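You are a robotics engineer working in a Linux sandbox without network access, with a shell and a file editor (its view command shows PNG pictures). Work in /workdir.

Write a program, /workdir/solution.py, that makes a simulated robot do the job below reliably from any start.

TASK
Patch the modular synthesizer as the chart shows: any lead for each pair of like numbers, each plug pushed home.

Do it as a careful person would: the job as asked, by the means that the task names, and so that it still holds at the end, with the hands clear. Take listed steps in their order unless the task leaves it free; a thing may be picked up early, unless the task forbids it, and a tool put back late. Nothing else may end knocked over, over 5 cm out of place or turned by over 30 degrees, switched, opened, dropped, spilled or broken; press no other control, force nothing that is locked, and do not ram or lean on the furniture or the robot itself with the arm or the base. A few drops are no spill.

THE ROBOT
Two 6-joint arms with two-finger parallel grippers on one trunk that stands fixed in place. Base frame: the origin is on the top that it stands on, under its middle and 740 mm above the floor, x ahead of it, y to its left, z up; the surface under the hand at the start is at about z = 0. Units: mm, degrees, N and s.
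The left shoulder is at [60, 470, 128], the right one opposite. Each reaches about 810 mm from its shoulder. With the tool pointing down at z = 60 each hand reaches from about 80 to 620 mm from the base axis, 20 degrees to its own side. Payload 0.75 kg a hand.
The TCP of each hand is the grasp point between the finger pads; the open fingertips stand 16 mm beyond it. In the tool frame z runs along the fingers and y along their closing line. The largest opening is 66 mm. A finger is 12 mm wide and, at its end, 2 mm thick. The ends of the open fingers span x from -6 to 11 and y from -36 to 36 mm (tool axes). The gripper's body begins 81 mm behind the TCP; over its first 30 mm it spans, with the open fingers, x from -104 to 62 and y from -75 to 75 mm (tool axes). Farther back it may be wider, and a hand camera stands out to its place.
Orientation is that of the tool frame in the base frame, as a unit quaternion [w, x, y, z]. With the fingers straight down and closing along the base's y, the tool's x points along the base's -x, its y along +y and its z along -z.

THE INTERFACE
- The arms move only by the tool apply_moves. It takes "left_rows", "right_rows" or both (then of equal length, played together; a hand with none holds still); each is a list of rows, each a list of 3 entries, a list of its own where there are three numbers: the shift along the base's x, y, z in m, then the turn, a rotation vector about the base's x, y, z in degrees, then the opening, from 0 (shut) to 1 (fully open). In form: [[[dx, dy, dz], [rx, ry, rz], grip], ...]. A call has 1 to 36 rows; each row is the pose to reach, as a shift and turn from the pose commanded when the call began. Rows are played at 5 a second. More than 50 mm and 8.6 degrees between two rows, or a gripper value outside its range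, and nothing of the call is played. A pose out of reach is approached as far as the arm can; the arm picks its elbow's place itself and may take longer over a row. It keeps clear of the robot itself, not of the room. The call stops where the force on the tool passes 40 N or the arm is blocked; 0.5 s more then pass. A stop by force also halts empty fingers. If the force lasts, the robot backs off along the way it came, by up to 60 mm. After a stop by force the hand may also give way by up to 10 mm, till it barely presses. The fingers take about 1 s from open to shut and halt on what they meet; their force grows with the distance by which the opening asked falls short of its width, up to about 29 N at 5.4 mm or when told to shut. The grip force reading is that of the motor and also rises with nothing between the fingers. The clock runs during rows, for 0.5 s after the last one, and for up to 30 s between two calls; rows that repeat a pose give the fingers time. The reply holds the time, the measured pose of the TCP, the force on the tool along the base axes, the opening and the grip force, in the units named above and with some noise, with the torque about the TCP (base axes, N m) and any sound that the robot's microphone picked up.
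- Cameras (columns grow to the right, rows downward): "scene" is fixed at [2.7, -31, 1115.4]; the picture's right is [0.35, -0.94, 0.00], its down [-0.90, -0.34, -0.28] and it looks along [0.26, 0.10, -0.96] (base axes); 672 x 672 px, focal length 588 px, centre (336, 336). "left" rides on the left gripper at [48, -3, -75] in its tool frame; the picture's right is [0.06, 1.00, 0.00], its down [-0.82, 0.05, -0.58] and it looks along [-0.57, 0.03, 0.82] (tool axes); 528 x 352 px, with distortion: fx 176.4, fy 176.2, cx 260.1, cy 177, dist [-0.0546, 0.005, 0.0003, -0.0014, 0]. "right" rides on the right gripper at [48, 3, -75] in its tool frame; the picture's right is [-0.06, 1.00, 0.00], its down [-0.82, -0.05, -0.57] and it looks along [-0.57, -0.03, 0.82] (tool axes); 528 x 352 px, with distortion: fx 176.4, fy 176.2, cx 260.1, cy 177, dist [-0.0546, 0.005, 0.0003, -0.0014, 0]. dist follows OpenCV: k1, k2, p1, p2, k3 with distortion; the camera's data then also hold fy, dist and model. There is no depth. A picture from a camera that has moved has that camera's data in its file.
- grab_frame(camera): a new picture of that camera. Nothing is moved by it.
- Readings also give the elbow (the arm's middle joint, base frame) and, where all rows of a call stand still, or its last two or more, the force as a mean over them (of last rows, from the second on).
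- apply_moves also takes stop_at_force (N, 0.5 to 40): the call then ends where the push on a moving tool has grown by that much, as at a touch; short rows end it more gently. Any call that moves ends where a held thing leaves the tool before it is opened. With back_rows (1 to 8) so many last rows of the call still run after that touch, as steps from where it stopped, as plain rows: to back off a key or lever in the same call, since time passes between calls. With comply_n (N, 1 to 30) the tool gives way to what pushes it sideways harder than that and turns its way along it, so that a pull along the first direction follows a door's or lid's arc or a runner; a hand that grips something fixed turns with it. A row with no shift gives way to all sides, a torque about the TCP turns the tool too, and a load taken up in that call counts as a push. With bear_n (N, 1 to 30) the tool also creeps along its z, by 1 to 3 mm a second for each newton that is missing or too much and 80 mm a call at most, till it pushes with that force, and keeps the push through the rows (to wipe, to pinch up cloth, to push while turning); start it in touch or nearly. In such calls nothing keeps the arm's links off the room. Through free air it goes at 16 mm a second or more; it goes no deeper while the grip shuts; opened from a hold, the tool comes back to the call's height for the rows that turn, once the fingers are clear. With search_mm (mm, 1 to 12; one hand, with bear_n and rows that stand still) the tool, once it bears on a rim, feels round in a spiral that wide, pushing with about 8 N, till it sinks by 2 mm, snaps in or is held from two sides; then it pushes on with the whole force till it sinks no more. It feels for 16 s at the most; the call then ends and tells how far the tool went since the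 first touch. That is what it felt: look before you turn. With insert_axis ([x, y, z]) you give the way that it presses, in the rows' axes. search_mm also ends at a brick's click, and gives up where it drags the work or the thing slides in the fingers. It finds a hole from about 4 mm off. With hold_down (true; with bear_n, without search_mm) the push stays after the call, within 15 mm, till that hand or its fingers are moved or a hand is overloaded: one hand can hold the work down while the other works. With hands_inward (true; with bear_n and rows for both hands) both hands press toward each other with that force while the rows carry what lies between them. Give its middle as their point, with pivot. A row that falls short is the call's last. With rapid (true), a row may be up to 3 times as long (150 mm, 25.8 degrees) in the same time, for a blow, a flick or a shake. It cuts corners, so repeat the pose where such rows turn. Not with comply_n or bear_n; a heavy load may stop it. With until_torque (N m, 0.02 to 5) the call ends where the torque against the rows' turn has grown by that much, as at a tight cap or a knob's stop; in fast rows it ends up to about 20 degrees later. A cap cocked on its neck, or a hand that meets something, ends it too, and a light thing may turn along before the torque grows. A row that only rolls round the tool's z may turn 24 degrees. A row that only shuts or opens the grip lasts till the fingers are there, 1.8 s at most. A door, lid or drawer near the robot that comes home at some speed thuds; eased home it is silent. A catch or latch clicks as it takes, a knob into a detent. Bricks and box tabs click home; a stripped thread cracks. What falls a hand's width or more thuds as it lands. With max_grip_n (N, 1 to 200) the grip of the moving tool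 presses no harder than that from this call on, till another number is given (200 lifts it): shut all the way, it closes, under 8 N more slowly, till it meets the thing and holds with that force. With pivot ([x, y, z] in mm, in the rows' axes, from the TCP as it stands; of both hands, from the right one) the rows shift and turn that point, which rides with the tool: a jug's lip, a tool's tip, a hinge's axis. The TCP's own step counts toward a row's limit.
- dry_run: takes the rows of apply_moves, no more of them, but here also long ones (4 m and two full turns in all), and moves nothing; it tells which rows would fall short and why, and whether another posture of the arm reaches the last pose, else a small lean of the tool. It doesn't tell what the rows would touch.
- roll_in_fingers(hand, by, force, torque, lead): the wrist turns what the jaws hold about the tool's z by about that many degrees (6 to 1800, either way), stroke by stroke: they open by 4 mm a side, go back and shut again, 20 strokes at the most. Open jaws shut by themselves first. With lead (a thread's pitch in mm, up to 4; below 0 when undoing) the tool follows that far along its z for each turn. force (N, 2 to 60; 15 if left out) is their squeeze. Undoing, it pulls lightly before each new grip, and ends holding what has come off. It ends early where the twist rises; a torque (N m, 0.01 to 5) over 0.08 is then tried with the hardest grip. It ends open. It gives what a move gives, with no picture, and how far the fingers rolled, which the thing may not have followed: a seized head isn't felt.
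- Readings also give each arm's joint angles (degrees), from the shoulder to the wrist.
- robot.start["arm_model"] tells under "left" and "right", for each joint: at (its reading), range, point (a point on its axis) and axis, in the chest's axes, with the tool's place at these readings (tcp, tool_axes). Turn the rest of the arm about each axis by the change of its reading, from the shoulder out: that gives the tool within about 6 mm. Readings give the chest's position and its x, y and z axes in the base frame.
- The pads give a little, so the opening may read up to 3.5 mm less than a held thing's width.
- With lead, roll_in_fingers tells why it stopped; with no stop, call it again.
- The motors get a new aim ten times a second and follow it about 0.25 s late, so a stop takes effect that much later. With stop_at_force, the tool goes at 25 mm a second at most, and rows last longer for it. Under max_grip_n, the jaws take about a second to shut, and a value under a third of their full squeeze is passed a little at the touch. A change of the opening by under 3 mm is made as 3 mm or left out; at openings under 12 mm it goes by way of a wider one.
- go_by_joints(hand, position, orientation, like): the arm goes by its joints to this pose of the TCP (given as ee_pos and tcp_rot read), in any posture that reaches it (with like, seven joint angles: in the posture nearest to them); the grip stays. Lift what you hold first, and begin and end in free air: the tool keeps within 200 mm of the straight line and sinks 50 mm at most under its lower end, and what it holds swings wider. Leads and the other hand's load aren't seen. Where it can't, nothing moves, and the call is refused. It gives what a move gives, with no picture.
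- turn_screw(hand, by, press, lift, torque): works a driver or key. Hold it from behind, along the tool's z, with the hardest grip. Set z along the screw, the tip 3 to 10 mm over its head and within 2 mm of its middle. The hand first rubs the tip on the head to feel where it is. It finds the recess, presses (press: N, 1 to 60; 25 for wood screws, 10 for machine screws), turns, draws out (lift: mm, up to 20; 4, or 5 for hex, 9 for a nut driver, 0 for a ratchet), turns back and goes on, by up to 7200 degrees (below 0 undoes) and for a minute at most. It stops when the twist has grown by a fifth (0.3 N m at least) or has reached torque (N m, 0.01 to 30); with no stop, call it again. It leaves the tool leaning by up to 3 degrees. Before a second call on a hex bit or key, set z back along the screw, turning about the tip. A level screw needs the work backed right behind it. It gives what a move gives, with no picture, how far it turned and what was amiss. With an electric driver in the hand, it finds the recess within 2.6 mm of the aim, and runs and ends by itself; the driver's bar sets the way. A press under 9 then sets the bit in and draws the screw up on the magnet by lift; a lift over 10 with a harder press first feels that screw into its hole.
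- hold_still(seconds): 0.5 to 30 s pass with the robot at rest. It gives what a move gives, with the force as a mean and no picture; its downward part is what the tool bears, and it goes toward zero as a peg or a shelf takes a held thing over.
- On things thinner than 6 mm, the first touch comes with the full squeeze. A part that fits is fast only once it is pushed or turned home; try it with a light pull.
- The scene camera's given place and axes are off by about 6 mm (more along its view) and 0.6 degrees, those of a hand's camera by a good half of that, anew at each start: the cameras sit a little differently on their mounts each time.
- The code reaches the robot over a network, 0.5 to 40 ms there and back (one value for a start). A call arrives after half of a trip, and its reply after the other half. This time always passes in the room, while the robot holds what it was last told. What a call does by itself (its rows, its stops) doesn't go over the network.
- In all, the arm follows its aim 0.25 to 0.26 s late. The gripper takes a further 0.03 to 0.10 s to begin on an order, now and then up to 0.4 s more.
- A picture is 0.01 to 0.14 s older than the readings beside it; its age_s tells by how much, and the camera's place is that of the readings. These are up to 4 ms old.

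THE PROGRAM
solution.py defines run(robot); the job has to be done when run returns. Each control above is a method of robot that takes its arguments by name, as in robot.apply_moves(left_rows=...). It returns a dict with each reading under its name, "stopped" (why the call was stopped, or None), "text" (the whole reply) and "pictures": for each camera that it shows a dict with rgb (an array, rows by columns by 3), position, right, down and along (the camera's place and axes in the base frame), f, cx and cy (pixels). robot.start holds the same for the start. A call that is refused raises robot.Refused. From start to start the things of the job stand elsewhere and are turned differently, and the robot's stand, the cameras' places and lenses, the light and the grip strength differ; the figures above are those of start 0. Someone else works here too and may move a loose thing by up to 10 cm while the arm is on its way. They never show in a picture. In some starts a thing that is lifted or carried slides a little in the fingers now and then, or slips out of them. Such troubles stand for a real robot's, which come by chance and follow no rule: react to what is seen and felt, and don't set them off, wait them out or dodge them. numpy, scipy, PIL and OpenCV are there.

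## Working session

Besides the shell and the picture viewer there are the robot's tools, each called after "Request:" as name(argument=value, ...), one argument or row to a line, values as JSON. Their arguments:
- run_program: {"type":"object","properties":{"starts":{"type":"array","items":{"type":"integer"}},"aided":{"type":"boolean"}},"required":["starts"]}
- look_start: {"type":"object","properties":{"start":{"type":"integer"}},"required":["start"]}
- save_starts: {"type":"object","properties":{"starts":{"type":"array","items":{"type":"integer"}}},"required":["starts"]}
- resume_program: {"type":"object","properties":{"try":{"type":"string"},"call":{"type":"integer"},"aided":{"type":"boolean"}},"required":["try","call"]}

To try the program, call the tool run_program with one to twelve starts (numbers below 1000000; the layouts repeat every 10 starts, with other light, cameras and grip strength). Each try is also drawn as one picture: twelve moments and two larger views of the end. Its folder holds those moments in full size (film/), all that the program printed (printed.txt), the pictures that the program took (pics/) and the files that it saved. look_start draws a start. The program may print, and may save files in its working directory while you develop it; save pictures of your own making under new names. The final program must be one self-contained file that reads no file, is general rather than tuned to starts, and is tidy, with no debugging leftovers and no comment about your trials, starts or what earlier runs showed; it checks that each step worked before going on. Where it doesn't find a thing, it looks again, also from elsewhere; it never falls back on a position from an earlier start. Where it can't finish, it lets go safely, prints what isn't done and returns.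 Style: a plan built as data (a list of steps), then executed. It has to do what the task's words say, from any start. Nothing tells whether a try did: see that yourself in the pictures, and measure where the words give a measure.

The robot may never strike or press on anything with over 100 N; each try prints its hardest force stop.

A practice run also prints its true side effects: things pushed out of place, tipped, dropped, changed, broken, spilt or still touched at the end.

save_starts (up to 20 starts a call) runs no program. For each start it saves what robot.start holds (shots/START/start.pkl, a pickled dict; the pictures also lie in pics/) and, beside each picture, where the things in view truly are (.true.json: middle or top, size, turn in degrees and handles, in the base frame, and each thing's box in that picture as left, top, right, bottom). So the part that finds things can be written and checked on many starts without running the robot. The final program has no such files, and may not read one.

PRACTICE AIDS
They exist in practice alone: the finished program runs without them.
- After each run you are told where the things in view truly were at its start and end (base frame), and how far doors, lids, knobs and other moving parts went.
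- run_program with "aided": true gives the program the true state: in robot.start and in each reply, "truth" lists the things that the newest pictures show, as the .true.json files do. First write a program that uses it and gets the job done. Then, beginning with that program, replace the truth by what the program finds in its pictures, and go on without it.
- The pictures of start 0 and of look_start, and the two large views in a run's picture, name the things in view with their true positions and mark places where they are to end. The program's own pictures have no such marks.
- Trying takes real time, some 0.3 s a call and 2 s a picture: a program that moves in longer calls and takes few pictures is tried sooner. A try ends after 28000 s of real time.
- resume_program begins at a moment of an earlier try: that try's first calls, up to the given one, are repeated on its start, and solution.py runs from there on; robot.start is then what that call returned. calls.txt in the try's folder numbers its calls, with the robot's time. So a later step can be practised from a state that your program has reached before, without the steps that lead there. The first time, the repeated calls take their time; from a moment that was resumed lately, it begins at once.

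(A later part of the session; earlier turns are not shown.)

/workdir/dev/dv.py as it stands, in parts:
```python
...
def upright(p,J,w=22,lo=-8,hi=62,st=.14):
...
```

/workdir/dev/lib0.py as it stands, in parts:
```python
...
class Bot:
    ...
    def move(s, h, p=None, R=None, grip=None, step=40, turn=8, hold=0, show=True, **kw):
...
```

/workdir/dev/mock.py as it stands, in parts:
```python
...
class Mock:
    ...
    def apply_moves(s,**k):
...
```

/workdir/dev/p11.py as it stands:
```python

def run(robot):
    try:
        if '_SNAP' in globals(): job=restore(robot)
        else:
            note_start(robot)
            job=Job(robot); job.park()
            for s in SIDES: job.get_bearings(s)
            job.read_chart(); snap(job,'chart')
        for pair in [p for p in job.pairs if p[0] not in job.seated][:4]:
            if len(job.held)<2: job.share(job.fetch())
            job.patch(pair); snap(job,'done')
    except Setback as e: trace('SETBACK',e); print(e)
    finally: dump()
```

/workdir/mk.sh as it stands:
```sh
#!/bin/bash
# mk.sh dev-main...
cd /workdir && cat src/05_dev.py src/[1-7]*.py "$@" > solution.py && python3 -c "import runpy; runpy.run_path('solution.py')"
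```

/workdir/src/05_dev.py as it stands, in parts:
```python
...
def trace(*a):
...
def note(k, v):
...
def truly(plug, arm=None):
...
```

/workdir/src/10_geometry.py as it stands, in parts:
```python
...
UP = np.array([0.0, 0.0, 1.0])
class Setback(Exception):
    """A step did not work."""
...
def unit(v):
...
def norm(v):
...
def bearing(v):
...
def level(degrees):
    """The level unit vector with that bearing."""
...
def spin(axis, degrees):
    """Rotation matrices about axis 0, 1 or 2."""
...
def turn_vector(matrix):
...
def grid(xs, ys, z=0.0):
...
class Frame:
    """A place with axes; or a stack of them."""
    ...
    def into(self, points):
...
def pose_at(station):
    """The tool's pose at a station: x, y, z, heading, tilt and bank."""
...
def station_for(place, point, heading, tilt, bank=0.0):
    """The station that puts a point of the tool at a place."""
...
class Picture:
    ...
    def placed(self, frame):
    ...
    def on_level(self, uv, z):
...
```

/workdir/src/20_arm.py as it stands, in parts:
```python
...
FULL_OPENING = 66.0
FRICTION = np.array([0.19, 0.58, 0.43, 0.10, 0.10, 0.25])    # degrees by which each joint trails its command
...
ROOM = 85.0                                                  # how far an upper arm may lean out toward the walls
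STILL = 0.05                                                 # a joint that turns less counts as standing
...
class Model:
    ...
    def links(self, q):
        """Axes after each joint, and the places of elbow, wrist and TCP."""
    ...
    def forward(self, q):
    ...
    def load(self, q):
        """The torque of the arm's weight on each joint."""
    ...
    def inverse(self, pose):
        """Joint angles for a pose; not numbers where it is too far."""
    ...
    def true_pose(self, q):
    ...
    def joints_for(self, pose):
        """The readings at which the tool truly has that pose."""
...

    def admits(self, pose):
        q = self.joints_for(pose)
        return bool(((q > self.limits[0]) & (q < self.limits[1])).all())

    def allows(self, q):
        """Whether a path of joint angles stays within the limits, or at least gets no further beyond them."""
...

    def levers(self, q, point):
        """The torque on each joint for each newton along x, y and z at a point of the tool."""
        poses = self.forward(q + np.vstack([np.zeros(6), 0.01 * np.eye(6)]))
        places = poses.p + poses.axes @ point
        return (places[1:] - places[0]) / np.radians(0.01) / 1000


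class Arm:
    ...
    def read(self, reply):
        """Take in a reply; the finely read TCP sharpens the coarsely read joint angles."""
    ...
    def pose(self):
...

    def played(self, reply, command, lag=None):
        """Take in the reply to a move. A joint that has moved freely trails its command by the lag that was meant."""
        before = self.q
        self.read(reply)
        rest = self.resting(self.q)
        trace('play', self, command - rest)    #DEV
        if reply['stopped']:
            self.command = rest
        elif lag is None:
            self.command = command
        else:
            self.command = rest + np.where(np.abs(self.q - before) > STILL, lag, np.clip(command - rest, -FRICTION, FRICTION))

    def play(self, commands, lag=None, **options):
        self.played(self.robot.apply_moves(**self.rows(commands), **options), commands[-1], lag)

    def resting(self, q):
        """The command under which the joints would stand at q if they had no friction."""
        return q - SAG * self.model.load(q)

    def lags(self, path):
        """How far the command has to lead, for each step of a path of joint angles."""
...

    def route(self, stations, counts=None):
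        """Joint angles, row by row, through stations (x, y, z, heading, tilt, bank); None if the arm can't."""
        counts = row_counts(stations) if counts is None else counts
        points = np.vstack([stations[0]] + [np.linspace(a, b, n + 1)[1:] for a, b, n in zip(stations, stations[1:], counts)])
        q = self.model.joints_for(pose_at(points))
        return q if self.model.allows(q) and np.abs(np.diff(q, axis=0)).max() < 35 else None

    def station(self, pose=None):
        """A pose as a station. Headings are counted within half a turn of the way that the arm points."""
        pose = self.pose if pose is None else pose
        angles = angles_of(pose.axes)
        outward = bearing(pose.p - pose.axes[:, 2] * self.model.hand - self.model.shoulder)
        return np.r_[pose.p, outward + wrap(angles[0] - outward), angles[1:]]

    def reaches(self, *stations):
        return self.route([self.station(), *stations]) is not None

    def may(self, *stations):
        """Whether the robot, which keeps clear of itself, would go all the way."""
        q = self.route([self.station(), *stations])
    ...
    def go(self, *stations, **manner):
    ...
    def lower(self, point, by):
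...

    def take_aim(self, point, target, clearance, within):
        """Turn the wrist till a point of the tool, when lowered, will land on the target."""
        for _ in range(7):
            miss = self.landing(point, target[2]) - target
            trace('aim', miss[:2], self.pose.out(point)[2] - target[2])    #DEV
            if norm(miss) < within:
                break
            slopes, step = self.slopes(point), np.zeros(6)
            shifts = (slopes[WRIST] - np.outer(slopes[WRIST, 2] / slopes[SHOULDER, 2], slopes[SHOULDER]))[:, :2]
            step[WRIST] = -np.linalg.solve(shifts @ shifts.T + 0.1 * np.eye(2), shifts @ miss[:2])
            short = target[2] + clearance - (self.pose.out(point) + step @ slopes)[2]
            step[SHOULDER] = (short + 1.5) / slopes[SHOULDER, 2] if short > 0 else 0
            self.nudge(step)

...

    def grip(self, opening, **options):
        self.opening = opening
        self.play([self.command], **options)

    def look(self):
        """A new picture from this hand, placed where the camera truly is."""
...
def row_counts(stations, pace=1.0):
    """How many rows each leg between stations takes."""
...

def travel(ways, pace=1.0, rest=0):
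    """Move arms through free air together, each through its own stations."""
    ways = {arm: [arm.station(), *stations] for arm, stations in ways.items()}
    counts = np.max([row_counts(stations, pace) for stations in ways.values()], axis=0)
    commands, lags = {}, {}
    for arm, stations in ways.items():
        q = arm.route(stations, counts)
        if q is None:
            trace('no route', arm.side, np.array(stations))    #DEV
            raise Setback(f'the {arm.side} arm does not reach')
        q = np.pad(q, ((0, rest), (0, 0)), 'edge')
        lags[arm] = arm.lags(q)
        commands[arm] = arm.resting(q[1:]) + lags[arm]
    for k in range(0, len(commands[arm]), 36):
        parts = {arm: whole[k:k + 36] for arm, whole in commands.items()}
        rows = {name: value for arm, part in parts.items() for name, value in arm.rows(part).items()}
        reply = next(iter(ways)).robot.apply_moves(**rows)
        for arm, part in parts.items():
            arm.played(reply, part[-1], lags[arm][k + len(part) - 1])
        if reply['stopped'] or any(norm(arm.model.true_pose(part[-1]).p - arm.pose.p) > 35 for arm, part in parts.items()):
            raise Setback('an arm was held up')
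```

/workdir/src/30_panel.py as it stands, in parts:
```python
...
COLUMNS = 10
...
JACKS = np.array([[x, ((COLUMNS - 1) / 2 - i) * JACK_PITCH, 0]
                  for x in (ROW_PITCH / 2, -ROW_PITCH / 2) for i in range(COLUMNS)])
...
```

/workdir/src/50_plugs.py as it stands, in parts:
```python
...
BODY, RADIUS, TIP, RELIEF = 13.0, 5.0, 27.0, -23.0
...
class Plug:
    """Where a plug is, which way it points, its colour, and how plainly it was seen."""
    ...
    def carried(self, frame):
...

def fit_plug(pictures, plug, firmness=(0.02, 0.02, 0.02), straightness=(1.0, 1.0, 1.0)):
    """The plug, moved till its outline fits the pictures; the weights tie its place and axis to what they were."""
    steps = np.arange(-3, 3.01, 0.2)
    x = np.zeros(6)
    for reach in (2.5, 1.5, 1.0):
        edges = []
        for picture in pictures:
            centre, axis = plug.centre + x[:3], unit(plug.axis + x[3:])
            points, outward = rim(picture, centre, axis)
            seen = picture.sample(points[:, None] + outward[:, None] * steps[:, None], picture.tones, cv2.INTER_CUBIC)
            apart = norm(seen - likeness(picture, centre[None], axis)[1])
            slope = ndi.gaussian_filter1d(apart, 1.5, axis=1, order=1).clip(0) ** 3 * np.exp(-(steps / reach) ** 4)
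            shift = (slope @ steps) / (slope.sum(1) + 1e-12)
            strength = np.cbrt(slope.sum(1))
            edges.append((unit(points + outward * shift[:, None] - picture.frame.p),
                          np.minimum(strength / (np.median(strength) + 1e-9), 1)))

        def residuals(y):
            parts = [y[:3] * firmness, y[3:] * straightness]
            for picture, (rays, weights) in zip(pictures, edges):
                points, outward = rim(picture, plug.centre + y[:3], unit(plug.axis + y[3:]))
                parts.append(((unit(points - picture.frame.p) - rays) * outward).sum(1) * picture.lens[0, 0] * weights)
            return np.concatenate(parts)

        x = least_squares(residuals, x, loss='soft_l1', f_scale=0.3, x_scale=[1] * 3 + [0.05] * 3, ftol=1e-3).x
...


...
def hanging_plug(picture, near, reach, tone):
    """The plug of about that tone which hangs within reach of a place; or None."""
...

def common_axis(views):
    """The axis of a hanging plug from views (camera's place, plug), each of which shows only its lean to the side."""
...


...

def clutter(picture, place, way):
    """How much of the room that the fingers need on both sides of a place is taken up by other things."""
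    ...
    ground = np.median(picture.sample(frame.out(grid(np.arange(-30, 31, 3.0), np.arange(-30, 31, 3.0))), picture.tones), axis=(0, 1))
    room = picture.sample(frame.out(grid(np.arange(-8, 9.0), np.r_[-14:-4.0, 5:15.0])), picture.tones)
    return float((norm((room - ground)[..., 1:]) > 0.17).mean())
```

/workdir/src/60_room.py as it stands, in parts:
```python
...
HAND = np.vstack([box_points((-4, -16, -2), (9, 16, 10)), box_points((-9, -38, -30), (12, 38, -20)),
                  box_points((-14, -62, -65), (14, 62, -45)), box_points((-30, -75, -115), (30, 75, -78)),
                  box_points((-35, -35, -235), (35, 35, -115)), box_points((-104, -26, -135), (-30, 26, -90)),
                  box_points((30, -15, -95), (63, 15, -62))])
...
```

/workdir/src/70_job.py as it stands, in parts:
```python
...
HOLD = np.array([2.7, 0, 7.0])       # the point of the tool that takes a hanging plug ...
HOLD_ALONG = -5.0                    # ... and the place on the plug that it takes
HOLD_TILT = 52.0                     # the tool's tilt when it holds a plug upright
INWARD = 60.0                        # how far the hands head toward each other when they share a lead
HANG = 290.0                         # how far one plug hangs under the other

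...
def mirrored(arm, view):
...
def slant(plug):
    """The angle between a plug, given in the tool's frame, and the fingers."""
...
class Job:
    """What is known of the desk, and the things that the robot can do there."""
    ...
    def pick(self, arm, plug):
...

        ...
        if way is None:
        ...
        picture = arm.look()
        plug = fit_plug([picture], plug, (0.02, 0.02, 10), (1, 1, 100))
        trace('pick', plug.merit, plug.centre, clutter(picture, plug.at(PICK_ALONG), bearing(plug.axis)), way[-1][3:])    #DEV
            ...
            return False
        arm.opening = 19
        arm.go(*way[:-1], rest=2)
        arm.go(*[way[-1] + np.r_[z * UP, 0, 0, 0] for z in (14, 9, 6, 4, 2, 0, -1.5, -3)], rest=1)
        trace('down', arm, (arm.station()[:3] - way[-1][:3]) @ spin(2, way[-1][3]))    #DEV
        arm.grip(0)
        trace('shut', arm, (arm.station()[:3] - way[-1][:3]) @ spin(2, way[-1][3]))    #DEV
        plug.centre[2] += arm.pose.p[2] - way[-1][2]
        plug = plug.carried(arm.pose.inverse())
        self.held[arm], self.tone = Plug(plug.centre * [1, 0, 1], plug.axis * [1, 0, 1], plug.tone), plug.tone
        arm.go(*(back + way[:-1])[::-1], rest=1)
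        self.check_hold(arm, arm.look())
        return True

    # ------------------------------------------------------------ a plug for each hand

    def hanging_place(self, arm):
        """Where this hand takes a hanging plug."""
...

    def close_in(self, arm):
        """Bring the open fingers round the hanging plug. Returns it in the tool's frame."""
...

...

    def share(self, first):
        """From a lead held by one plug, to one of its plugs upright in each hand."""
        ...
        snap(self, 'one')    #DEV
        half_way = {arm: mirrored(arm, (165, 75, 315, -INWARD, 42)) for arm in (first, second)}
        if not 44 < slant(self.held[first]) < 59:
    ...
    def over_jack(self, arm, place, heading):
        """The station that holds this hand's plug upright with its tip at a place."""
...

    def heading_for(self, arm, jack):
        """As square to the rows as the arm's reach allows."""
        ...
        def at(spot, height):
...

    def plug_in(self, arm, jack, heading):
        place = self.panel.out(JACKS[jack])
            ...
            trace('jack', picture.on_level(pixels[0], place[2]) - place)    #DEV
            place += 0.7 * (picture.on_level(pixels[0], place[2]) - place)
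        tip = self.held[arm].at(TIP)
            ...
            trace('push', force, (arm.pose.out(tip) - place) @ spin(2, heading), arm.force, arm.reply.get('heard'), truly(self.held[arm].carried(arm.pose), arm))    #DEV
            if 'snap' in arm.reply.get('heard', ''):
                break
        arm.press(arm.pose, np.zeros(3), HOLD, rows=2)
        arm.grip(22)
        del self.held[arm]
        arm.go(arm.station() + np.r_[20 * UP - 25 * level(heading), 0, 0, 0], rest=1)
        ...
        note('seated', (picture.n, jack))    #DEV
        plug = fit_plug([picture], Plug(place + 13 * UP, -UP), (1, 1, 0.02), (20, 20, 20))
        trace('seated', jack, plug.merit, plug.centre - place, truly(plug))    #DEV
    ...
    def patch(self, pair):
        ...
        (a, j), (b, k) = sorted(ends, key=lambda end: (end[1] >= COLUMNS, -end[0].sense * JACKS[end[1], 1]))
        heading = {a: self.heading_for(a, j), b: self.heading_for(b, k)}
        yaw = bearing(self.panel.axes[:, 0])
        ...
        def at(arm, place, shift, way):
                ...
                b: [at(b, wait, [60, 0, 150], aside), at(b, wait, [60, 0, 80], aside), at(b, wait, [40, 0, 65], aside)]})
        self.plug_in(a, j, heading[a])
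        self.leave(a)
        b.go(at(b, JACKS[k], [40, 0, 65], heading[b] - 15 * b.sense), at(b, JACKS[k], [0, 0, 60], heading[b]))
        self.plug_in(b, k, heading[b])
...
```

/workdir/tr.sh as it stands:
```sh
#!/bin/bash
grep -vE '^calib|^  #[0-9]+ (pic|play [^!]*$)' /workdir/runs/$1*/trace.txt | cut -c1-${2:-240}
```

```bash
cd /workdir && ./tr.sh 033 | tr -d '[],' | awk '/^aim/{printf "%s; ", $0; f=1; next} {if(f)print ""; f=0; print}'
```

```text
aim 0.56 1.95 6.39; aim -1.21 -0.54 5.68; aim -0.42 -0.3 6.37; aim -0.29 -0.26 6.37; 
low l 0.42 0.42 3.47 -0.2 2.4 0.4 0.53 0.1 -0.62 -0.21 -0.41  z75 tilt 1/0
low l 0.9 0.29 1.34 0.0 1.9 2.2 0.44 0.78 0.0 0.09 -0.49  z73 tilt 1/0
low l 0.6 0.6 -0.11 -1.2 4.9 2.7 0.61 0.97 -0.77 -0.22 -0.72  z71 tilt 2/0
low l 0.62 0.63 -0.13 -1.6 4.8 5.1 0.44 1.89 -0.13 0.01 -0.86  z71 tilt 2/1
low l 1.18 0.02 -0.32 -1.9 4.2 6.3 0.15 2.42 0.4 0.25 -0.86  z71 tilt 3/1
aim 1.56 -3.32 6.07; aim -0.2 -0.77 4.50; aim -0.21 0.22 4.02; 
low r -0.56 0.42 2.98 -0.8 -3.6 0.1 0.39 -0.1 -1.11 -0.37 -0.65  z75 tilt 0/1
low r -0.98 1.4 1.47 0.1 -1.1 1.4 0.31 0.37 -0.13 0.02 -0.41  z74 tilt 0/1
low r -0.53 0.7 -0.64 0.0 -4.4 0.6 0.71 0.07 -1.21 -0.33 -0.72  z71 tilt 1/0
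low r -0.47 0.65 -0.66 -1.3 -4.4 4.3 0.37 1.24 -0.58 -0.14 -1.12  z71 tilt 1/0
low r -0.45 0.8 -0.66 -2.3 -5.3 7.9 0.17 2.39 -0.21 0.05 -1.58  z71 tilt 1/0
aim -0.71 0.74 8.85; aim -0.08 -0.4 10.28; 
low l -1.4 -0.37 1.74 -1.0 1.8 1.1 -0.01 0.47 -0.22 -0.07 -0.2  z73 tilt 3/0
low l -1.18 -0.43 -0.19 0.1 1.7 1.5 0.4 0.58 -0.06 -0.05 -0.28  z71 tilt 3/1
low l -0.64 -0.6 -0.31 -0.5 1.1 3.7 -0.03 1.47 0.7 0.31 -0.32  z71 tilt 3/1
low l -0.37 -0.75 -0.23 -1.8 5.2 5.5 0.4 2.02 -0.18 0.05 -0.91  z71 tilt 3/1
low l -0.34 -0.73 -0.23 0.0 5.3 6.0 1.18 2.35 0.18 0.22 -1.25  z71 tilt 3/1
aim -2.86 -0.48 9.28; aim -0.7 0.14 11.22; aim 0.4 -0.23 12.63; aim -0.18 0.06 11.72; 
low r -0.22 -0.82 1.07 0.5 -3.8 0.6 0.83 0.02 -1.08 -0.24 -0.72  z73 tilt 3/2
low r -0.08 -0.82 -0.78 -1.2 -2.6 1.1 0.03 0.34 -0.54 -0.26 -0.43  z71 tilt 3/2
low r -0.01 -0.87 -0.70 -2.1 -4.1 4.6 -0.0 1.36 -0.44 -0.19 -1.01  z71 tilt 3/2
low r -0.08 -0.85 -0.72 -3.5 -5.1 8.4 -0.29 2.58 -0.07 0.05 -1.58  z71 tilt 4/3
aim 0.25 3.36 5.57; aim -0.37 0.77 5.95; aim -0.31 0.19 6.27; 
low l 0.13 -0.21 2.61 -0.8 2.3 0.3 0.19 0.09 -0.63 -0.2 -0.24  z74 tilt 3/0
low l 0.33 -0.24 -0.12 -0.4 1.9 1.1 0.32 0.39 -0.29 -0.08 -0.36  z72 tilt 3/1
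low l 0.47 -0.4 -0.52 -0.7 3.7 1.7 0.54 0.64 -0.63 -0.17 -0.55  z71 tilt 3/1
low l 0.84 -0.52 -0.53 -2.5 4.7 6.2 0.06 2.38 0.18 0.06 -0.79  z71 tilt 4/1
aim 0.23 -0.83 9.02; aim -0.01 -0.91 8.92; aim -0.25 0.34 8.33; 
low r -0.05 0.13 -0.04 -1.1 -3.3 0.8 0.17 0.2 -0.82 -0.34 -0.51  z72 tilt 1/1
low r -0.03 0.04 -0.04 -0.9 -3.3 0.4 0.3 0.03 -0.94 -0.36 -0.57  z72 tilt 1/1
low r 0.16 -0.11 -0.78 -1.0 -3.5 2.7 0.28 0.83 -0.51 -0.23 -0.71  z71 tilt 2/1
low r 0.19 -0.2 -0.80 -1.3 -3.6 5.1 0.2 1.54 -0.18 0.03 -1.03  z71 tilt 2/1
low r 0.15 -0.09 -0.71 -2.6 -3.5 7.6 -0.23 2.47 0.39 0.19 -1.2  z71 tilt 2/1
aim 0.18 2.11 8.80; aim 1.06 1.32 10.33; aim -0.74 -0.43 9.09; aim -0.26 -0.12 9.49; 
low l 0.38 -0.39 1.46 -0.1 1.5 1.5 0.34 0.55 -0.05 0.01 -0.37  z73 tilt 4/0
low l 0.56 -0.5 0.64 -0.2 0.9 1.8 0.14 0.65 0.17 0.11 -0.28  z72 tilt 4/1
low l 0.75 -0.83 -0.47 1.2 2.8 1.6 1.04 0.68 -0.2 0.02 -0.59  z71 tilt 4/1
low l 0.83 -0.84 -0.39 -0.4 3.6 5.7 0.59 2.28 0.59 0.26 -0.81  z71 tilt 4/1
aim 1.15 -2.67 7.12; aim 0.14 -0.97 5.43; aim -0.3 0.25 5.05; 
low r -0.21 0.26 0.20 0.7 -2.4 0.5 0.58 0.08 -0.63 -0.04 -0.43  z72 tilt 1/1
low r -0.45 0.01 -0.75 -0.2 -4.1 0.8 0.64 0.12 -1.11 -0.29 -0.76  z71 tilt 1/1
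low r -0.44 -0.01 -0.65 -0.1 -1.0 3.2 0.16 1.0 0.28 0.25 -0.51  z71 tilt 1/1
low r -0.45 0.13 -0.67 -0.8 -2.1 5.5 0.1 1.68 0.33 0.3 -0.88  z71 tilt 1/0
low r -0.5 0.11 -0.71 -1.5 -5.8 8.5 0.48 2.67 -0.13 0.26 -1.71  z71 tilt 2/1
aim -0.89 1.01 7.90; aim 0.55 -0.14 9.95; aim -0.33 0.44 9.03; aim -0.38 -1.6 9.40; aim -0.01 0.81 9.21; aim 0.67 0.34 10.13; aim -0.99 -0.48 8.46; 
low l -0.13 -1.28 0.95 -0.9 2.0 0.8 0.12 0.3 -0.4 -0.16 -0.25  z73 tilt 4/0
low l 0.38 -1.5 -0.26 -1.5 0.2 1.0 -0.48 0.34 0.08 -0.04 0.01  z71 tilt 4/1
low l 0.44 -1.33 -0.39 -1.7 3.8 3.4 0.12 1.33 -0.22 -0.08 -0.49  z71 tilt 4/1
low l 0.47 -1.3 -0.39 -1.8 3.4 6.7 0.02 2.65 0.8 0.24 -0.68  z71 tilt 4/1
aim 0.15 -3.03 8.08; aim -0.29 -0.02 6.11; 
low r -0.33 0.02 2.89 -0.2 -0.8 1.6 0.01 0.42 -0.02 0.13 -0.3  z75 tilt 1/0
low r -0.04 -0.19 0.31 -0.6 -2.2 0.2 0.15 0.03 -0.6 -0.27 -0.29  z72 tilt 1/1
low r -0.06 -0.09 -0.50 0.0 -1.4 0.6 0.25 0.09 -0.38 -0.05 -0.34  z72 tilt 1/1
low r -0.18 0.03 -0.82 -1.9 -4.1 5.3 0.09 1.59 -0.3 -0.05 -1.13  z71 tilt 1/1
low r -0.14 -0.07 -0.74 -0.6 -3.7 6.3 0.47 2.06 0.16 0.26 -1.16  z71 tilt 2/1
low r 0.08 0.2 -0.85 -2.6 -3.9 9.1 -0.13 2.84 0.45 0.29 -1.51  z71 tilt 2/1
```

```bash
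cd /workdir && python3 - <<'E'
s=open('src/50_plugs.py').read()
s=s.replace('''def fit_plug(pictures, plug, firmness=(0.02, 0.02, 0.02), straightness=(1.0, 1.0, 1.0)):
    """The plug, moved till its outline fits the pictures; the weights tie its place and axis to what they were."""''',
'''def fit_plug(pictures, plug, fixed=(0, 0, 0), straightness=(1.0, 1.0, 1.0)):
    """The plug, moved till its outline fits the pictures, but not along the fixed direction; weights tie its axis."""''')
s=s.replace("parts = [y[:3] * firmness, y[3:] * straightness]","parts = [0.02 * y[:3], [10 * y[:3] @ fixed], y[3:] * straightness]")
s=s.replace("(0.02, 0.02, 10), (1, 1, 100)","UP, (1, 1, 100)")
a=s.index("def common_axis("); b=s.index("def clutter(")
s=s[:a]+'''def triangulate(views):
    """A hanging plug from views (camera's place, plug) that tell neither its distance nor its lean along the line of sight.

    Also returns how far the views disagree.
    """
    eyes = np.array([eye for eye, _ in views])
    rays = unit([plug.centre - eye for eye, plug in views])
    across = np.eye(3) - rays[:, None] * rays[..., None]
    centre = np.linalg.solve(across.sum(0), np.einsum('nij,nj->i', across, eyes))
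    normals = unit(np.cross(rays, [plug.axis for _, plug in views]))
    lean = np.linalg.solve(normals[:, :2].T @ normals[:, :2] + 0.005 * np.eye(2), normals[:, :2].T @ normals[:, 2])
    return Plug(centre, np.r_[lean, -1], views[-1][1].tone), norm(np.cross(rays, centre - eyes)).max()


'''+s[b:]
s=s.replace("grid(np.arange(-8, 9.0), np.r_[-14:-4.0, 5:15.0])","grid(np.arange(-12, 9.0), np.r_[-13:-7.0, 8:14.0])")
open('src/50_plugs.py','w').write(s)

s=open('src/20_arm.py').read()
s=s.replace('''        self.play([self.command], **options)''','''        self.play([self.resting(self.q)] * 2)''').replace("def grip(self, opening, **options):\n",'def grip(self, opening):\n        """Ease the joints and move the fingers."""\n')
s=s.replace('''    def take_aim(''','''    def feel_down(self, point, lowest, force):
        """Lower a point of the tool bit by bit, till it is that low or bears with that force."""
        for _ in range(9):
            if self.pose.out(point)[2] < lowest or self.force[2] > force:
                break
            self.lower(point, 1.8)

    def take_aim(''')
open('src/20_arm.py','w').write(s)

s=open('src/70_job.py').read()
s=s.replace("fit_plug([picture], plug, (0.02, 0.02, 10), (1, 1, 100))","fit_plug([picture], plug, UP, (1, 1, 100))")
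a=s.index("        arm.opening = 19\n"); b=s.index("        plug.centre[2] += ")
s=s[:a]+'''        arm.opening = 19
        down = [way[-1] + np.r_[z * UP, 0, 0, 0] for z in (14, 10, 7, 5, 3.5)]
        arm.go(*way[:-1], down[0], rest=3)
        for _ in range(3):
            trace('over', (arm.station()[:3] - way[-1][:3]) @ spin(2, way[-1][3]))    #DEV
            if norm((arm.station() - down[0])[:2]) < 1.5:
                break
            arm.go(down[0], rest=1)
        arm.go(*down[1:], rest=2)
        trace('near', arm, (arm.station()[:3] - way[-1][:3]) @ spin(2, way[-1][3]))    #DEV
        arm.feel_down(np.zeros(3), way[-1][2] - 3, min(arm.force[2], 3) + 3)
        trace('down', arm, (arm.station()[:3] - way[-1][:3]) @ spin(2, way[-1][3]))    #DEV
        arm.grip(0)
        trace('shut', arm, (arm.station()[:3] - way[-1][:3]) @ spin(2, way[-1][3]))    #DEV
'''+s[b:]
a=s.index("    def close_in("); b=s.index("    def share(")
s=s[:a]+'''    def beside(self, arm, place, ahead=0, aside=0, above=0, swing=0, tilt=HOLD_TILT):
        """A station near a hanging plug."""
        heading = -(INWARD + swing) * arm.sense
        return station_for(place + spin(2, heading) @ [ahead, aside * arm.sense, above], HOLD, heading, tilt)

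    def calm(self, arm, place):
        """Let the lead that hangs about there lean on a finger, which stops its swing."""
        by = functools.partial(self.beside, arm, place)
        arm.go(by(-60, 0, 60), by(15, 0, 60), by(15, 55, 30), rest=4)
        arm.go(by(10, 12, 25), by(-10, 0, 18), pace=0.2)

    def close_in(self, arm, place):
        """Bring the open fingers round the plug that hangs about there. Returns it, and whether it hangs still."""
        heading, views = -INWARD * arm.sense, []

        def see(near, reach):
            picture = arm.look()
            seen = hanging_plug(picture, near, reach, self.tone)
            if seen is None:
                raise Setback('no plug is seen hanging')
            views.append((picture.frame.p, seen))
            return seen

        around = [self.beside(arm, place, -50, 0, 0, swing, 32) for swing in (0, 45)]
        arm.go(*around, rest=2)
        see(place, 56)
        arm.go(around[0], self.beside(arm, place, -30, 0, 5), rest=2)
        see(place, 46)
        plug, _ = triangulate(views)
        trace('hangs', plug.centre - self.hanging_place(arm), np.degrees(plug.axis @ spin(2, heading))[:2], _, truly(plug))    #DEV
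        if norm(plug.centre - place) > 45:
            return plug, False
        for _ in range(3):
            x, y, z = plug.axis @ spin(2, heading)
            tilt, bank = HOLD_TILT + np.degrees(np.arcsin(x)), np.degrees(np.arctan2(y, -z))
            arm.go(station_for(plug.at(HOLD_ALONG), HOLD, heading, np.clip(tilt, 46, 75), np.clip(bank, -8, 8)), pace=0.5, rest=2)
            off = arm.pose.into(plug.at(HOLD_ALONG)) - HOLD
            if norm(off * [1, 0.5, 1]) < 2.5:
                break
        see(plug.centre, 30)
        plug, doubt = triangulate(views)
        trace('servo', off, doubt, truly(plug))    #DEV
        return plug, doubt < 1.5

    def take_hanging(self, arm):
        """Take the hanging plug so that it can be put in upright."""
        place = self.hanging_place(arm)
        for _ in range(4):
            self.calm(arm, place)
            plug, still = self.close_in(arm, place)
            if still:
                arm.grip(0)
                if 6 < arm.width < 11:
                    plug = plug.carried(arm.pose.inverse())
                    self.held[arm] = Plug(plug.centre * [1, 0, 1], plug.axis * [1, 0, 1], plug.tone)
                    self.check_hold(arm, arm.look())
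                    return
                arm.grip(FULL_OPENING)
            place = place + np.clip(plug.centre - place, -30, 30) * 0.7
        raise Setback('the hanging plug was not caught')

    def check_hold(self, arm, picture):
        """Measure anew how the plug sits in the fingers."""
        was, camera = self.held[arm], arm.model.camera()
        if not 6 < arm.width < 11:
            raise Setback('a plug has slipped out')
        plug = fit_plug([picture.placed(camera)], was, unit(was.at(BODY) - camera.p), (100, 1, 100))
        trace('hold', plug.merit, plug.at(HOLD_ALONG) - HOLD, plug.centre - was.centre, slant(plug), plug.axis[1], arm.width, truly(plug.carried(arm.pose)))    #DEV
        note('hold', (picture.n, was.centre, was.axis, plug.centre, plug.axis, self.tone))    #DEV
        self.held[arm] = plug

'''+s[b:]
s=s.replace("HANG = 290.0 ","HANG = 300.0 ")
a=s.index("    def heading_for("); b=s.index("    def plug_in(")
s=s[:a]+'''    def heading_for(self, arm, place, skew):
        """A heading that much askew to the rows, or as near to that as the arm reaches with its wrist well bent."""
        wanted = bearing(self.panel.axes[:, 0]) - skew * arm.sense
        for heading in wanted + np.array(sorted(range(-60, 61, 4), key=abs)):
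            q = arm.route([self.over_jack(arm, place + z * UP, heading) for z in (130, -25)])
            if q is not None and q[:, 4].min() > 25 and q[:, 2].min() > arm.model.limits[0, 2] + 8:
                return heading
        raise Setback('a jack is out of reach')

    def feel_for_jack(self, arm, place, heading):
        """Dip the plug at the likeliest spot, again and again, till its tip sinks in."""
        frame, tip = Frame(place, spin(2, heading)), self.held[arm].at(TIP)
        spots = grid(np.arange(-8, 8.1, 0.5), np.arange(-4, 4.1, 0.5))
        likeliest, untried = np.zeros(3), np.ones(spots.shape[:2])
        for _ in range(10):
            chance = untried * (1 + norm((spots - likeliest) / [3.0, 1.5, 1]) ** 2) ** -2.5
            aim = spots.reshape(-1, 3)[ndi.gaussian_filter(chance, 2).argmax()]
            arm.take_aim(tip, frame.out(aim), 3, 0.5)
            arm.lower(tip, max(frame.into(arm.pose.out(tip))[2] - 2.5, 1.8))
            arm.feel_down(tip, place[2] - 4.5, 6)
            landed = frame.into(arm.pose.out(tip))
            trace('peck', aim[:2], landed, arm.force)    #DEV
            note('peck', (arm.look().n, place, heading, landed, arm.force))    #DEV
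            if landed[2] < -3:
                return
            # A tip that lands late is nearer to the camera than was thought.
            sight = frame.into(arm.pose.out(arm.model.camera().p)) - landed
            likeliest[0] = np.clip(0.8 * landed[2] * sight[0] / sight[2], -5, 5)
            untried *= 1 - 0.9 * np.exp(-(norm((spots - landed)[..., :2]) / 1.4) ** 4)
            arm.lower(tip, -8)
        raise Setback('the plug does not find its jack')

'''+s[b:]
s=s.replace("place += 0.7 * (picture.on_level(pixels[0], place[2]) - place)","place = picture.on_level(pixels[0], place[2])")
s=s.replace("fit_plug([picture], Plug(place + 13 * UP, -UP), (1, 1, 0.02), (20, 20, 20))","fit_plug([picture], Plug(place + 13 * UP, -UP), level(heading), (20, 20, 20))")
s=s.replace("""            if 'snap' in arm.reply.get('heard', ''):
                break
""","""            if 'snap' in arm.reply.get('heard', ''):
                break
            if norm((arm.pose.out(tip) - place)[:2]) > 8:
                raise Setback('the plug has tipped over')
""")
a=s.index("        heading = {a: self.heading_for"); b=s.index("        self.plug_in(a, j")
s=s[:a]+'''        first, second = self.panel.out(JACKS[[j, k]])
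        wait = self.panel.out([JACKS[k, 0], JACKS[j, 1] + b.sense * max(175, abs(JACKS[j, 1] - JACKS[k, 1])), 0])
        heading = {a: self.heading_for(a, first, 5), b: self.heading_for(b, second, 5)}
        aside = self.heading_for(b, wait, 30)
        trace('patch', j, k, bearing(self.panel.axes[:, 0]), heading[a], heading[b], aside)    #DEV
        travel({a: [self.over_jack(a, first + z * UP, heading[a]) for z in (130, 50)],
                b: [self.over_jack(b, wait + z * UP, aside) for z in (130, 70)]})
'''+s[b:]
s=s.replace("b.go(at(b, JACKS[k], [40, 0, 65], heading[b] - 15 * b.sense), at(b, JACKS[k], [0, 0, 60], heading[b]))","b.go(self.over_jack(b, second + 60 * UP, heading[b]))")
s=s.replace("(165, 75, 315, -INWARD, 42)","(170, 90, 315, -INWARD + 10, 42)")
open('src/70_job.py','w').write(s)
s=open('dev/p11.py').read().replace("[:4]","")
open('dev/p11.py','w').write(s)
E
./mk.sh dev/p11.py; cat > dev/t37.py <<'E'
import sys; sys.path.insert(0,'dev')
from lay import *
from scipy.spatial import cKDTree
pairs=[(0,2),(1,12),(3,4),(5,6),(7,8),(9,15),(10,14),(11,19),(13,16),(17,18)]
for s in range(10):
    job=Job(R); job.panel=Frame(*pickle.load(open(f'runs/015_start{s}/log.pkl','rb'))['notes']['calib'][0]['panel']); self=job
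    for a in job.arms.values(): job.held[a]=Plug(HOLD+5*spin(1,52)[:,2],spin(1,52)[:,2])
    out=[]; yaw=bearing(job.panel.axes[:,0])
    for pair in pairs:
        ends = list(zip(self.arms.values(), sorted(pair, key=lambda k: -JACKS[k, 1])))
        (a, j), (b, k) = sorted(ends, key=lambda end: (end[1] >= COLUMNS, -end[0].sense * JACKS[end[1], 1]))
        first, second = self.panel.out(JACKS[[j, k]])
        wait = self.panel.out([JACKS[k, 0], JACKS[j, 1] + b.sense * max(175, abs(JACKS[j, 1] - JACKS[k, 1])), 0])
        heading = {a: self.heading_for(a, first, 5), b: self.heading_for(b, second, 5)}
        aside = self.heading_for(b, wait, 30)
        W={a:[mirrored(a,(170,90,315,-50,42))]+[self.over_jack(a, first + z * UP, heading[a]) for z in (130, 50,-14)],b:[mirrored(b,(170,90,315,-50,42))]+[self.over_jack(b, wait + z * UP, aside) for z in (130, 70,70)]}
        Q={x:x.route(W[x],[8,3,3]) for x in W}; ok=b.route([W[b][-1],self.over_jack(b,second+60*UP,heading[b])]) is not None
        if any(q is None for q in Q.values()) or not ok: out.append(f'{pair}FAIL'); continue
        gap=min(cKDTree(a.model.true_pose(p).out(HAND)).query(b.model.true_pose(q).out(HAND))[0].min() for p,q in zip(Q[a],Q[b]))
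        out.append(f'{(yaw-heading[a])*a.sense:.0f}/{(yaw-heading[b])*b.sense:.0f}/{(yaw-aside)*b.sense:.0f}:{gap:.0f}')
    print(s,job.panel.p[:2].round(),round(yaw),*out)
E
python3 dev/t37.py
```

```text
0 [234.  15.] 22 5/5/18:49 5/5/22:58 5/5/10:39 5/5/30:65 5/17/30:65 5/5/30:69 5/5/22:54 5/5/30:120 5/5/14:44 5/21/30:65
1 [253.  -1.] -16 5/17/30:65 5/17/30:69 5/5/30:65 5/5/18:49 5/5/22:54 5/5/26:63 (10, 14)FAIL (11, 19)FAIL 5/5/30:65 5/5/26:59
2 [311.  11.] 5 5/5/30:65 5/5/30:69 5/5/22:54 5/5/30:65 5/5/30:65 5/5/30:69 5/5/30:65 5/5/30:120 5/5/30:65 5/5/30:65
3 [244.  39.] -19 (0, 2)FAIL 5/37/30:69 5/9/30:65 (5, 6)FAIL 5/5/18:49 5/5/22:58 (10, 14)FAIL (11, 19)FAIL 5/5/30:65 (17, 18)FAIL
4 [259.   9.] -11 5/17/30:65 5/17/30:69 5/5/30:65 (5, 6)FAIL 5/5/26:59 5/5/30:69 (10, 14)FAIL (11, 19)FAIL 5/5/30:65 5/5/30:65
5 [248. -20.] 11 5/5/30:65 5/5/30:69 (3, 4)FAIL 5/5/30:65 5/21/30:65 (9, 15)FAIL 5/5/30:65 (11, 19)FAIL (13, 16)FAIL 5/21/30:65
6 [282.  48.] -2 (0, 2)FAIL 5/21/30:69 5/5/30:65 (5, 6)FAIL 5/5/30:65 5/5/30:69 (10, 14)FAIL (11, 19)FAIL 5/5/30:65 5/5/30:65
7 [314. -23.] 11 5/5/22:54 5/5/22:58 5/5/14:44 5/5/30:65 5/25/30:65 5/5/30:69 5/5/26:59 (11, 19)FAIL (13, 16)FAIL 5/25/30:65
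8 [241.  44.] -8 (0, 2)FAIL 5/25/30:69 5/5/30:65 (5, 6)FAIL 5/5/30:65 5/5/30:69 (10, 14)FAIL (11, 19)FAIL 5/5/30:65 (17, 18)FAIL
9 [300.   0.] -9 5/13/30:65 5/13/30:69 5/5/30:65 5/5/18:49 5/5/22:54 5/5/30:69 5/5/30:65 5/5/26:120 5/5/30:65 5/5/26:59
```

```bash
cd /workdir && python3 - <<'E'
s=open('src/20_arm.py').read()
a=s.index("    def route("); b=s.index("    def station(")
s=s[:a]+'''    def route(self, stations, counts=None):
        """Joint angles, row by row, through stations (x, y, z, heading, tilt, bank); None if the arm can't.

        The hand goes straight where it can; elsewhere the joints turn evenly.
        """
        counts = row_counts(stations) if counts is None else counts
        path = self.model.joints_for(pose_at(stations[:1]))
        for a, b, n in zip(stations, stations[1:], counts):
            straight = self.model.joints_for(pose_at(np.linspace(a, b, n + 1)))
            for leg in (straight, np.linspace(straight[0], straight[-1], n + 1)):
                if (self.model.allows(np.vstack([path[:1], leg])) and np.abs(np.diff(leg, axis=0)).max() < 25
                        and self.model.true_pose(leg).p[:, 2].min() > min(a[2], b[2]) - 15):
                    path = np.vstack([path, leg[1:]])
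                    break
            else:
                return None
        return path

'''+s[b:]
a=s.index("    def play("); b=s.index("    def resting(")
s=s[:a]+'''    def play(self, commands, lag=None):
        perform({self: commands}, {self: lag})

    def strides(self, commands):
        """How long each step between commands is, in rows."""
        poses = self.model.forward(commands)
        turns = turn_vector(poses.axes[1:] @ np.swapaxes(poses.axes[:-1], 1, 2))
        return np.maximum(norm(np.diff(poses.p, axis=0)) / 49, norm(turns) / 8.4)

'''+s[b:]
a=s.index("        lags[arm] = arm.lags(q)")
s=s[:a]+'''        lead = arm.lags(q)
        commands[arm], lags[arm] = arm.resting(q[1:]) + lead, lead[-1]
    reply = perform(commands, lags)
    if reply['stopped'] or any(norm(stations[-1][:3] - arm.pose.p) > 30 for arm, stations in ways.items()):
        raise Setback('an arm was held up')
'''
s=s.replace('''def travel(''','''def perform(commands, lags):
    """Play equally many joint commands for each arm, in as many rows and calls as that takes."""
    paths = {arm: np.vstack([arm.command, own]) for arm, own in commands.items()}
    splits = np.max([arm.strides(path) for arm, path in paths.items()], axis=0).astype(int) + 1
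    paths = {arm: np.vstack([np.linspace(a, b, n + 1)[1:] for a, b, n in zip(path, path[1:], splits)])
             for arm, path in paths.items()}
    for part in np.array_split(np.arange(splits.sum()), (splits.sum() + 35) // 36):
        rows = {name: value for arm, path in paths.items() for name, value in arm.rows(path[part]).items()}
        reply = next(iter(paths)).robot.apply_moves(**rows)
        for arm, path in paths.items():
            arm.command = path[part[-1]]
        if reply['stopped']:
            break
    for arm in paths:
        arm.played(reply, lags[arm])
    return reply


def travel(''')
a=s.index("    def played("); b=s.index("    def play(")
s=s[:a]+'''    def played(self, reply, lag):
        """Take in the reply to a move. A joint that has moved freely trails its command by the lag that was meant."""
        before = self.q
        self.read(reply)
        rest = self.resting(self.q)
        trace('play', self, self.command - rest)    #DEV
        if reply['stopped']:
            self.command = rest
        elif lag is not None:
            standing = np.abs(self.q - before) < STILL
            self.command = rest + np.where(standing, np.clip(self.command - rest, -FRICTION, FRICTION), lag)

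'''+s[b:]
open('src/20_arm.py','w').write(s)
E
./mk.sh dev/p11.py; python3 dev/t37.py
```

```text
0 [234.  15.] 22 5/5/18:49 5/5/22:58 5/5/10:39 5/5/30:65 5/17/30:65 5/5/30:69 5/5/22:54 5/5/30:120 5/5/14:44 5/21/30:65
1 [253.  -1.] -16 5/17/30:65 5/17/30:69 5/5/30:65 5/5/18:49 5/5/22:54 5/5/26:63 5/5/30:65 5/5/22:120 5/5/30:65 5/5/26:59
2 [311.  11.] 5 5/5/30:65 5/5/30:69 5/5/22:54 5/5/30:65 5/5/30:65 5/5/30:69 5/5/30:65 5/5/30:120 5/5/30:65 5/5/30:65
3 [244.  39.] -19 5/33/30:65 5/37/30:69 5/9/30:65 5/5/10:39 5/5/18:49 5/5/22:58 (10, 14)FAIL (11, 19)FAIL 5/5/30:65 5/5/22:54
4 [259.   9.] -11 5/17/30:65 5/17/30:69 5/5/30:65 5/5/22:54 5/5/26:59 5/5/30:69 5/5/30:65 5/5/26:120 5/5/30:65 5/5/30:65
5 [248. -20.] 11 5/5/30:65 5/5/30:69 5/5/22:54 5/5/30:65 5/21/30:65 5/5/30:69 5/5/30:65 5/5/30:120 (13, 16)FAIL 5/21/30:65
6 [282.  48.] -2 5/25/30:65 5/21/30:69 5/5/30:65 (5, 6)FAIL 5/5/30:65 5/5/30:69 5/5/30:65 (11, 19)FAIL 5/5/30:65 5/5/30:65
7 [314. -23.] 11 5/5/22:54 5/5/22:58 5/5/14:44 5/5/30:65 5/25/30:65 5/5/30:69 5/5/26:59 5/5/30:120 5/5/18:49 5/25/30:65
8 [241.  44.] -8 5/25/30:65 5/25/30:69 5/5/30:65 (5, 6)FAIL 5/5/30:65 5/5/30:69 (10, 14)FAIL (11, 19)FAIL 5/5/30:65 5/5/30:65
9 [300.   0.] -9 5/13/30:65 5/13/30:69 5/5/30:65 5/5/18:49 5/5/22:54 5/5/30:69 5/5/30:65 5/5/26:120 5/5/30:65 5/5/26:59
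```

```bash
cd /workdir && sed -i "s/out.append(f'{pair}FAIL'); continue/print(pair,[q is None for q in Q.values()],ok,W[b][1].round(),b.model.joints_for(pose_at(W[b][1])).round(),(b.model.links(b.model.joints_for(pose_at(W[b][1])))[0][1][1,2]*305).round()); continue/" dev/t37.py && python3 dev/t37.py | grep '^('
```

```text
(10, 14) [True, False] True [211.  16. 214.  11.  52.   0.] [ 90.  21.  79. -53.  76.  92.] 107.0
(11, 19) [False, True] True [260. 154. 214. -37.  52.   0.] [ 71. -21. 129. -49.  36.  65.] 105.0
(13, 16) [False, True] True [ 250. -151.  216.   37.   52.    0.] [ 74. -21. 129. -50.  38.  68.] -106.0
(5, 6) [False, True] True [303. 176. 218. -28.  52.   0.] [ 65. -19. 127. -50.  38.  68.] 91.0
(11, 19) [False, True] True [262. 163. 218. -32.  52.   0.] [ 73. -21. 128. -51.  42.  72.] 105.0
(5, 6) [False, True] True [276. 169. 218. -34.  52.   0.] [ 68. -22. 129. -48.  36.  64.] 107.0
(10, 14) [True, False] True [213.  15. 218.  22.  52.   0.] [ 89.  15.  87. -53.  65.  86.] 77.0
(11, 19) [False, True] True [235. 160. 218. -38.  52.   0.] [ 76. -24. 131. -49.  40.  68.] 123.0
```

```bash
cd /workdir && python3 - <<'E'
s=open('src/20_arm.py').read()
a=s.index("    def admits("); b=s.index("    def levers(")
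s=s[:a]+'''    def margins(self, q):
        """How far joint angles are within their limits, and the upper arm within the room that it has."""
        lean = self.links(q)[0][1][..., 1, 2:] * self.upper * np.sign(self.shoulder[1])
        return np.concatenate([q - self.limits[0], self.limits[1] - q, (ROOM - lean) / 5], -1)

    def admits(self, pose):
        return bool((self.margins(self.joints_for(pose)) > 0).all())

    def allows(self, q):
        """Whether a path of joint angles stays within the limits, or at least gets no further beyond them."""
        margins = self.margins(q)
        return bool((margins > np.fmin(margins[0] - 1, 0)).all())

'''+s[b:]
open('src/20_arm.py','w').write(s)
s=open('src/70_job.py').read()
s=s.replace('''            q = arm.route([self.over_jack(arm, place + z * UP, heading) for z in (130, -25)])
            if q is not None and q[:, 4].min() > 25 and q[:, 2].min() > arm.model.limits[0, 2] + 8:''','''            q = arm.model.joints_for(pose_at([self.over_jack(arm, place + z * UP, heading) for z in (110, -25)]))
            if q[:, 4].min() > 25 and arm.model.margins(q).min() > 1:''')
s=s.replace("for z in (130, 50)","for z in (110, 50)").replace("for z in (130, 70)","for z in (110, 70)").replace("wait = self.panel.out([JACKS[k, 0], ","wait = self.panel.out([JACKS[k, 0] + 30, ")
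open('src/70_job.py','w').write(s)
s=open('dev/t37.py').read().replace("(130,","(110,").replace("[JACKS[k, 0], ","[JACKS[k, 0]+30, ")
open('dev/t37.py','w').write(s)
E
./mk.sh dev/p11.py; python3 dev/t37.py
```

```text
0 [234.  15.] 22 5/5/18:50 5/5/18:50 5/5/10:42 5/5/30:63 5/9/30:63 5/5/30:66 5/5/22:54 5/5/30:120 5/5/14:46 5/13/30:63
1 [253.  -1.] -16 5/9/30:63 5/13/30:66 5/5/30:63 5/5/14:46 5/5/18:50 5/5/26:60 5/5/30:63 5/5/22:120 5/5/30:63 5/5/22:54
2 [311.  11.] 5 5/5/26:58 5/5/30:66 5/5/22:54 5/5/30:63 5/5/30:63 5/5/30:66 5/5/30:63 5/5/30:120 5/5/26:58 5/5/30:63
(5, 6) [False, False] False [333. 146. 194. -69.  52.   0.] [ 39. -11. 124.  53.  30. -69.] 35.0
3 [244.  39.] -19 5/25/30:63 5/29/30:66 5/5/30:63 5/5/14:46 5/5/22:55 -7/9/30:52 5/5/18:116 5/5/30:63 5/5/18:50
4 [259.   9.] -11 5/9/30:63 5/13/30:66 5/5/30:63 5/5/18:50 5/5/22:54 5/5/30:66 5/5/30:63 5/5/26:120 5/5/30:63 5/5/26:58
5 [248. -20.] 11 5/5/26:58 5/5/30:66 5/5/18:50 5/5/30:63 5/13/30:63 5/5/30:66 5/5/30:63 5/5/30:120 5/5/22:54 5/17/30:63
6 [282.  48.] -2 5/17/30:63 5/17/30:66 5/5/30:63 5/5/26:58 5/5/30:63 5/5/30:66 5/5/30:63 5/5/26:120 5/5/30:63 5/5/30:63
7 [314. -23.] 11 5/5/18:50 5/5/18:50 5/5/10:42 5/5/30:63 5/21/30:63 5/5/30:66 5/5/22:54 5/5/30:120 5/5/14:46 5/21/30:63
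8 [241.  44.] -8 5/21/30:63 5/21/30:66 5/5/30:63 5/5/22:54 5/5/26:58 5/5/30:66 -3/5/30:56 5/5/14:117 5/5/30:63 5/5/30:63
9 [300.   0.] -9 5/9/30:63 5/9/30:66 5/5/30:63 5/5/18:50 5/5/22:54 5/5/26:60 5/5/30:63 5/5/22:120 5/5/30:63 5/5/26:58
```

```bash
cd /workdir && python3 - <<'E'
s=open('src/70_job.py').read()
s=s.replace('''        wanted = bearing(self.panel.axes[:, 0]) - skew * arm.sense
        for heading in wanted + np.array(sorted(range(-60, 61, 4), key=abs)):
''','''        for tried in sorted(range(-19, 46, 4), key=lambda angle: abs(angle - skew)):
            heading = bearing(self.panel.axes[:, 0]) - tried * arm.sense
''').replace("self.heading_for(b, wait, 30)","self.heading_for(b, wait, 21)")
open('src/70_job.py','w').write(s)
E
sed -i 's/wait, 30/wait, 21/' dev/t37.py; ./mk.sh dev/p11.py; python3 dev/t37.py | grep '^(\|^3'
```

```text
3 [244.  39.] -19 5/25/21:53 5/29/21:53 5/5/21:53 5/5/9:41 5/5/13:45 5/5/21:53 -7/9/21:41 5/5/17:115 5/5/21:53 5/5/21:53
```

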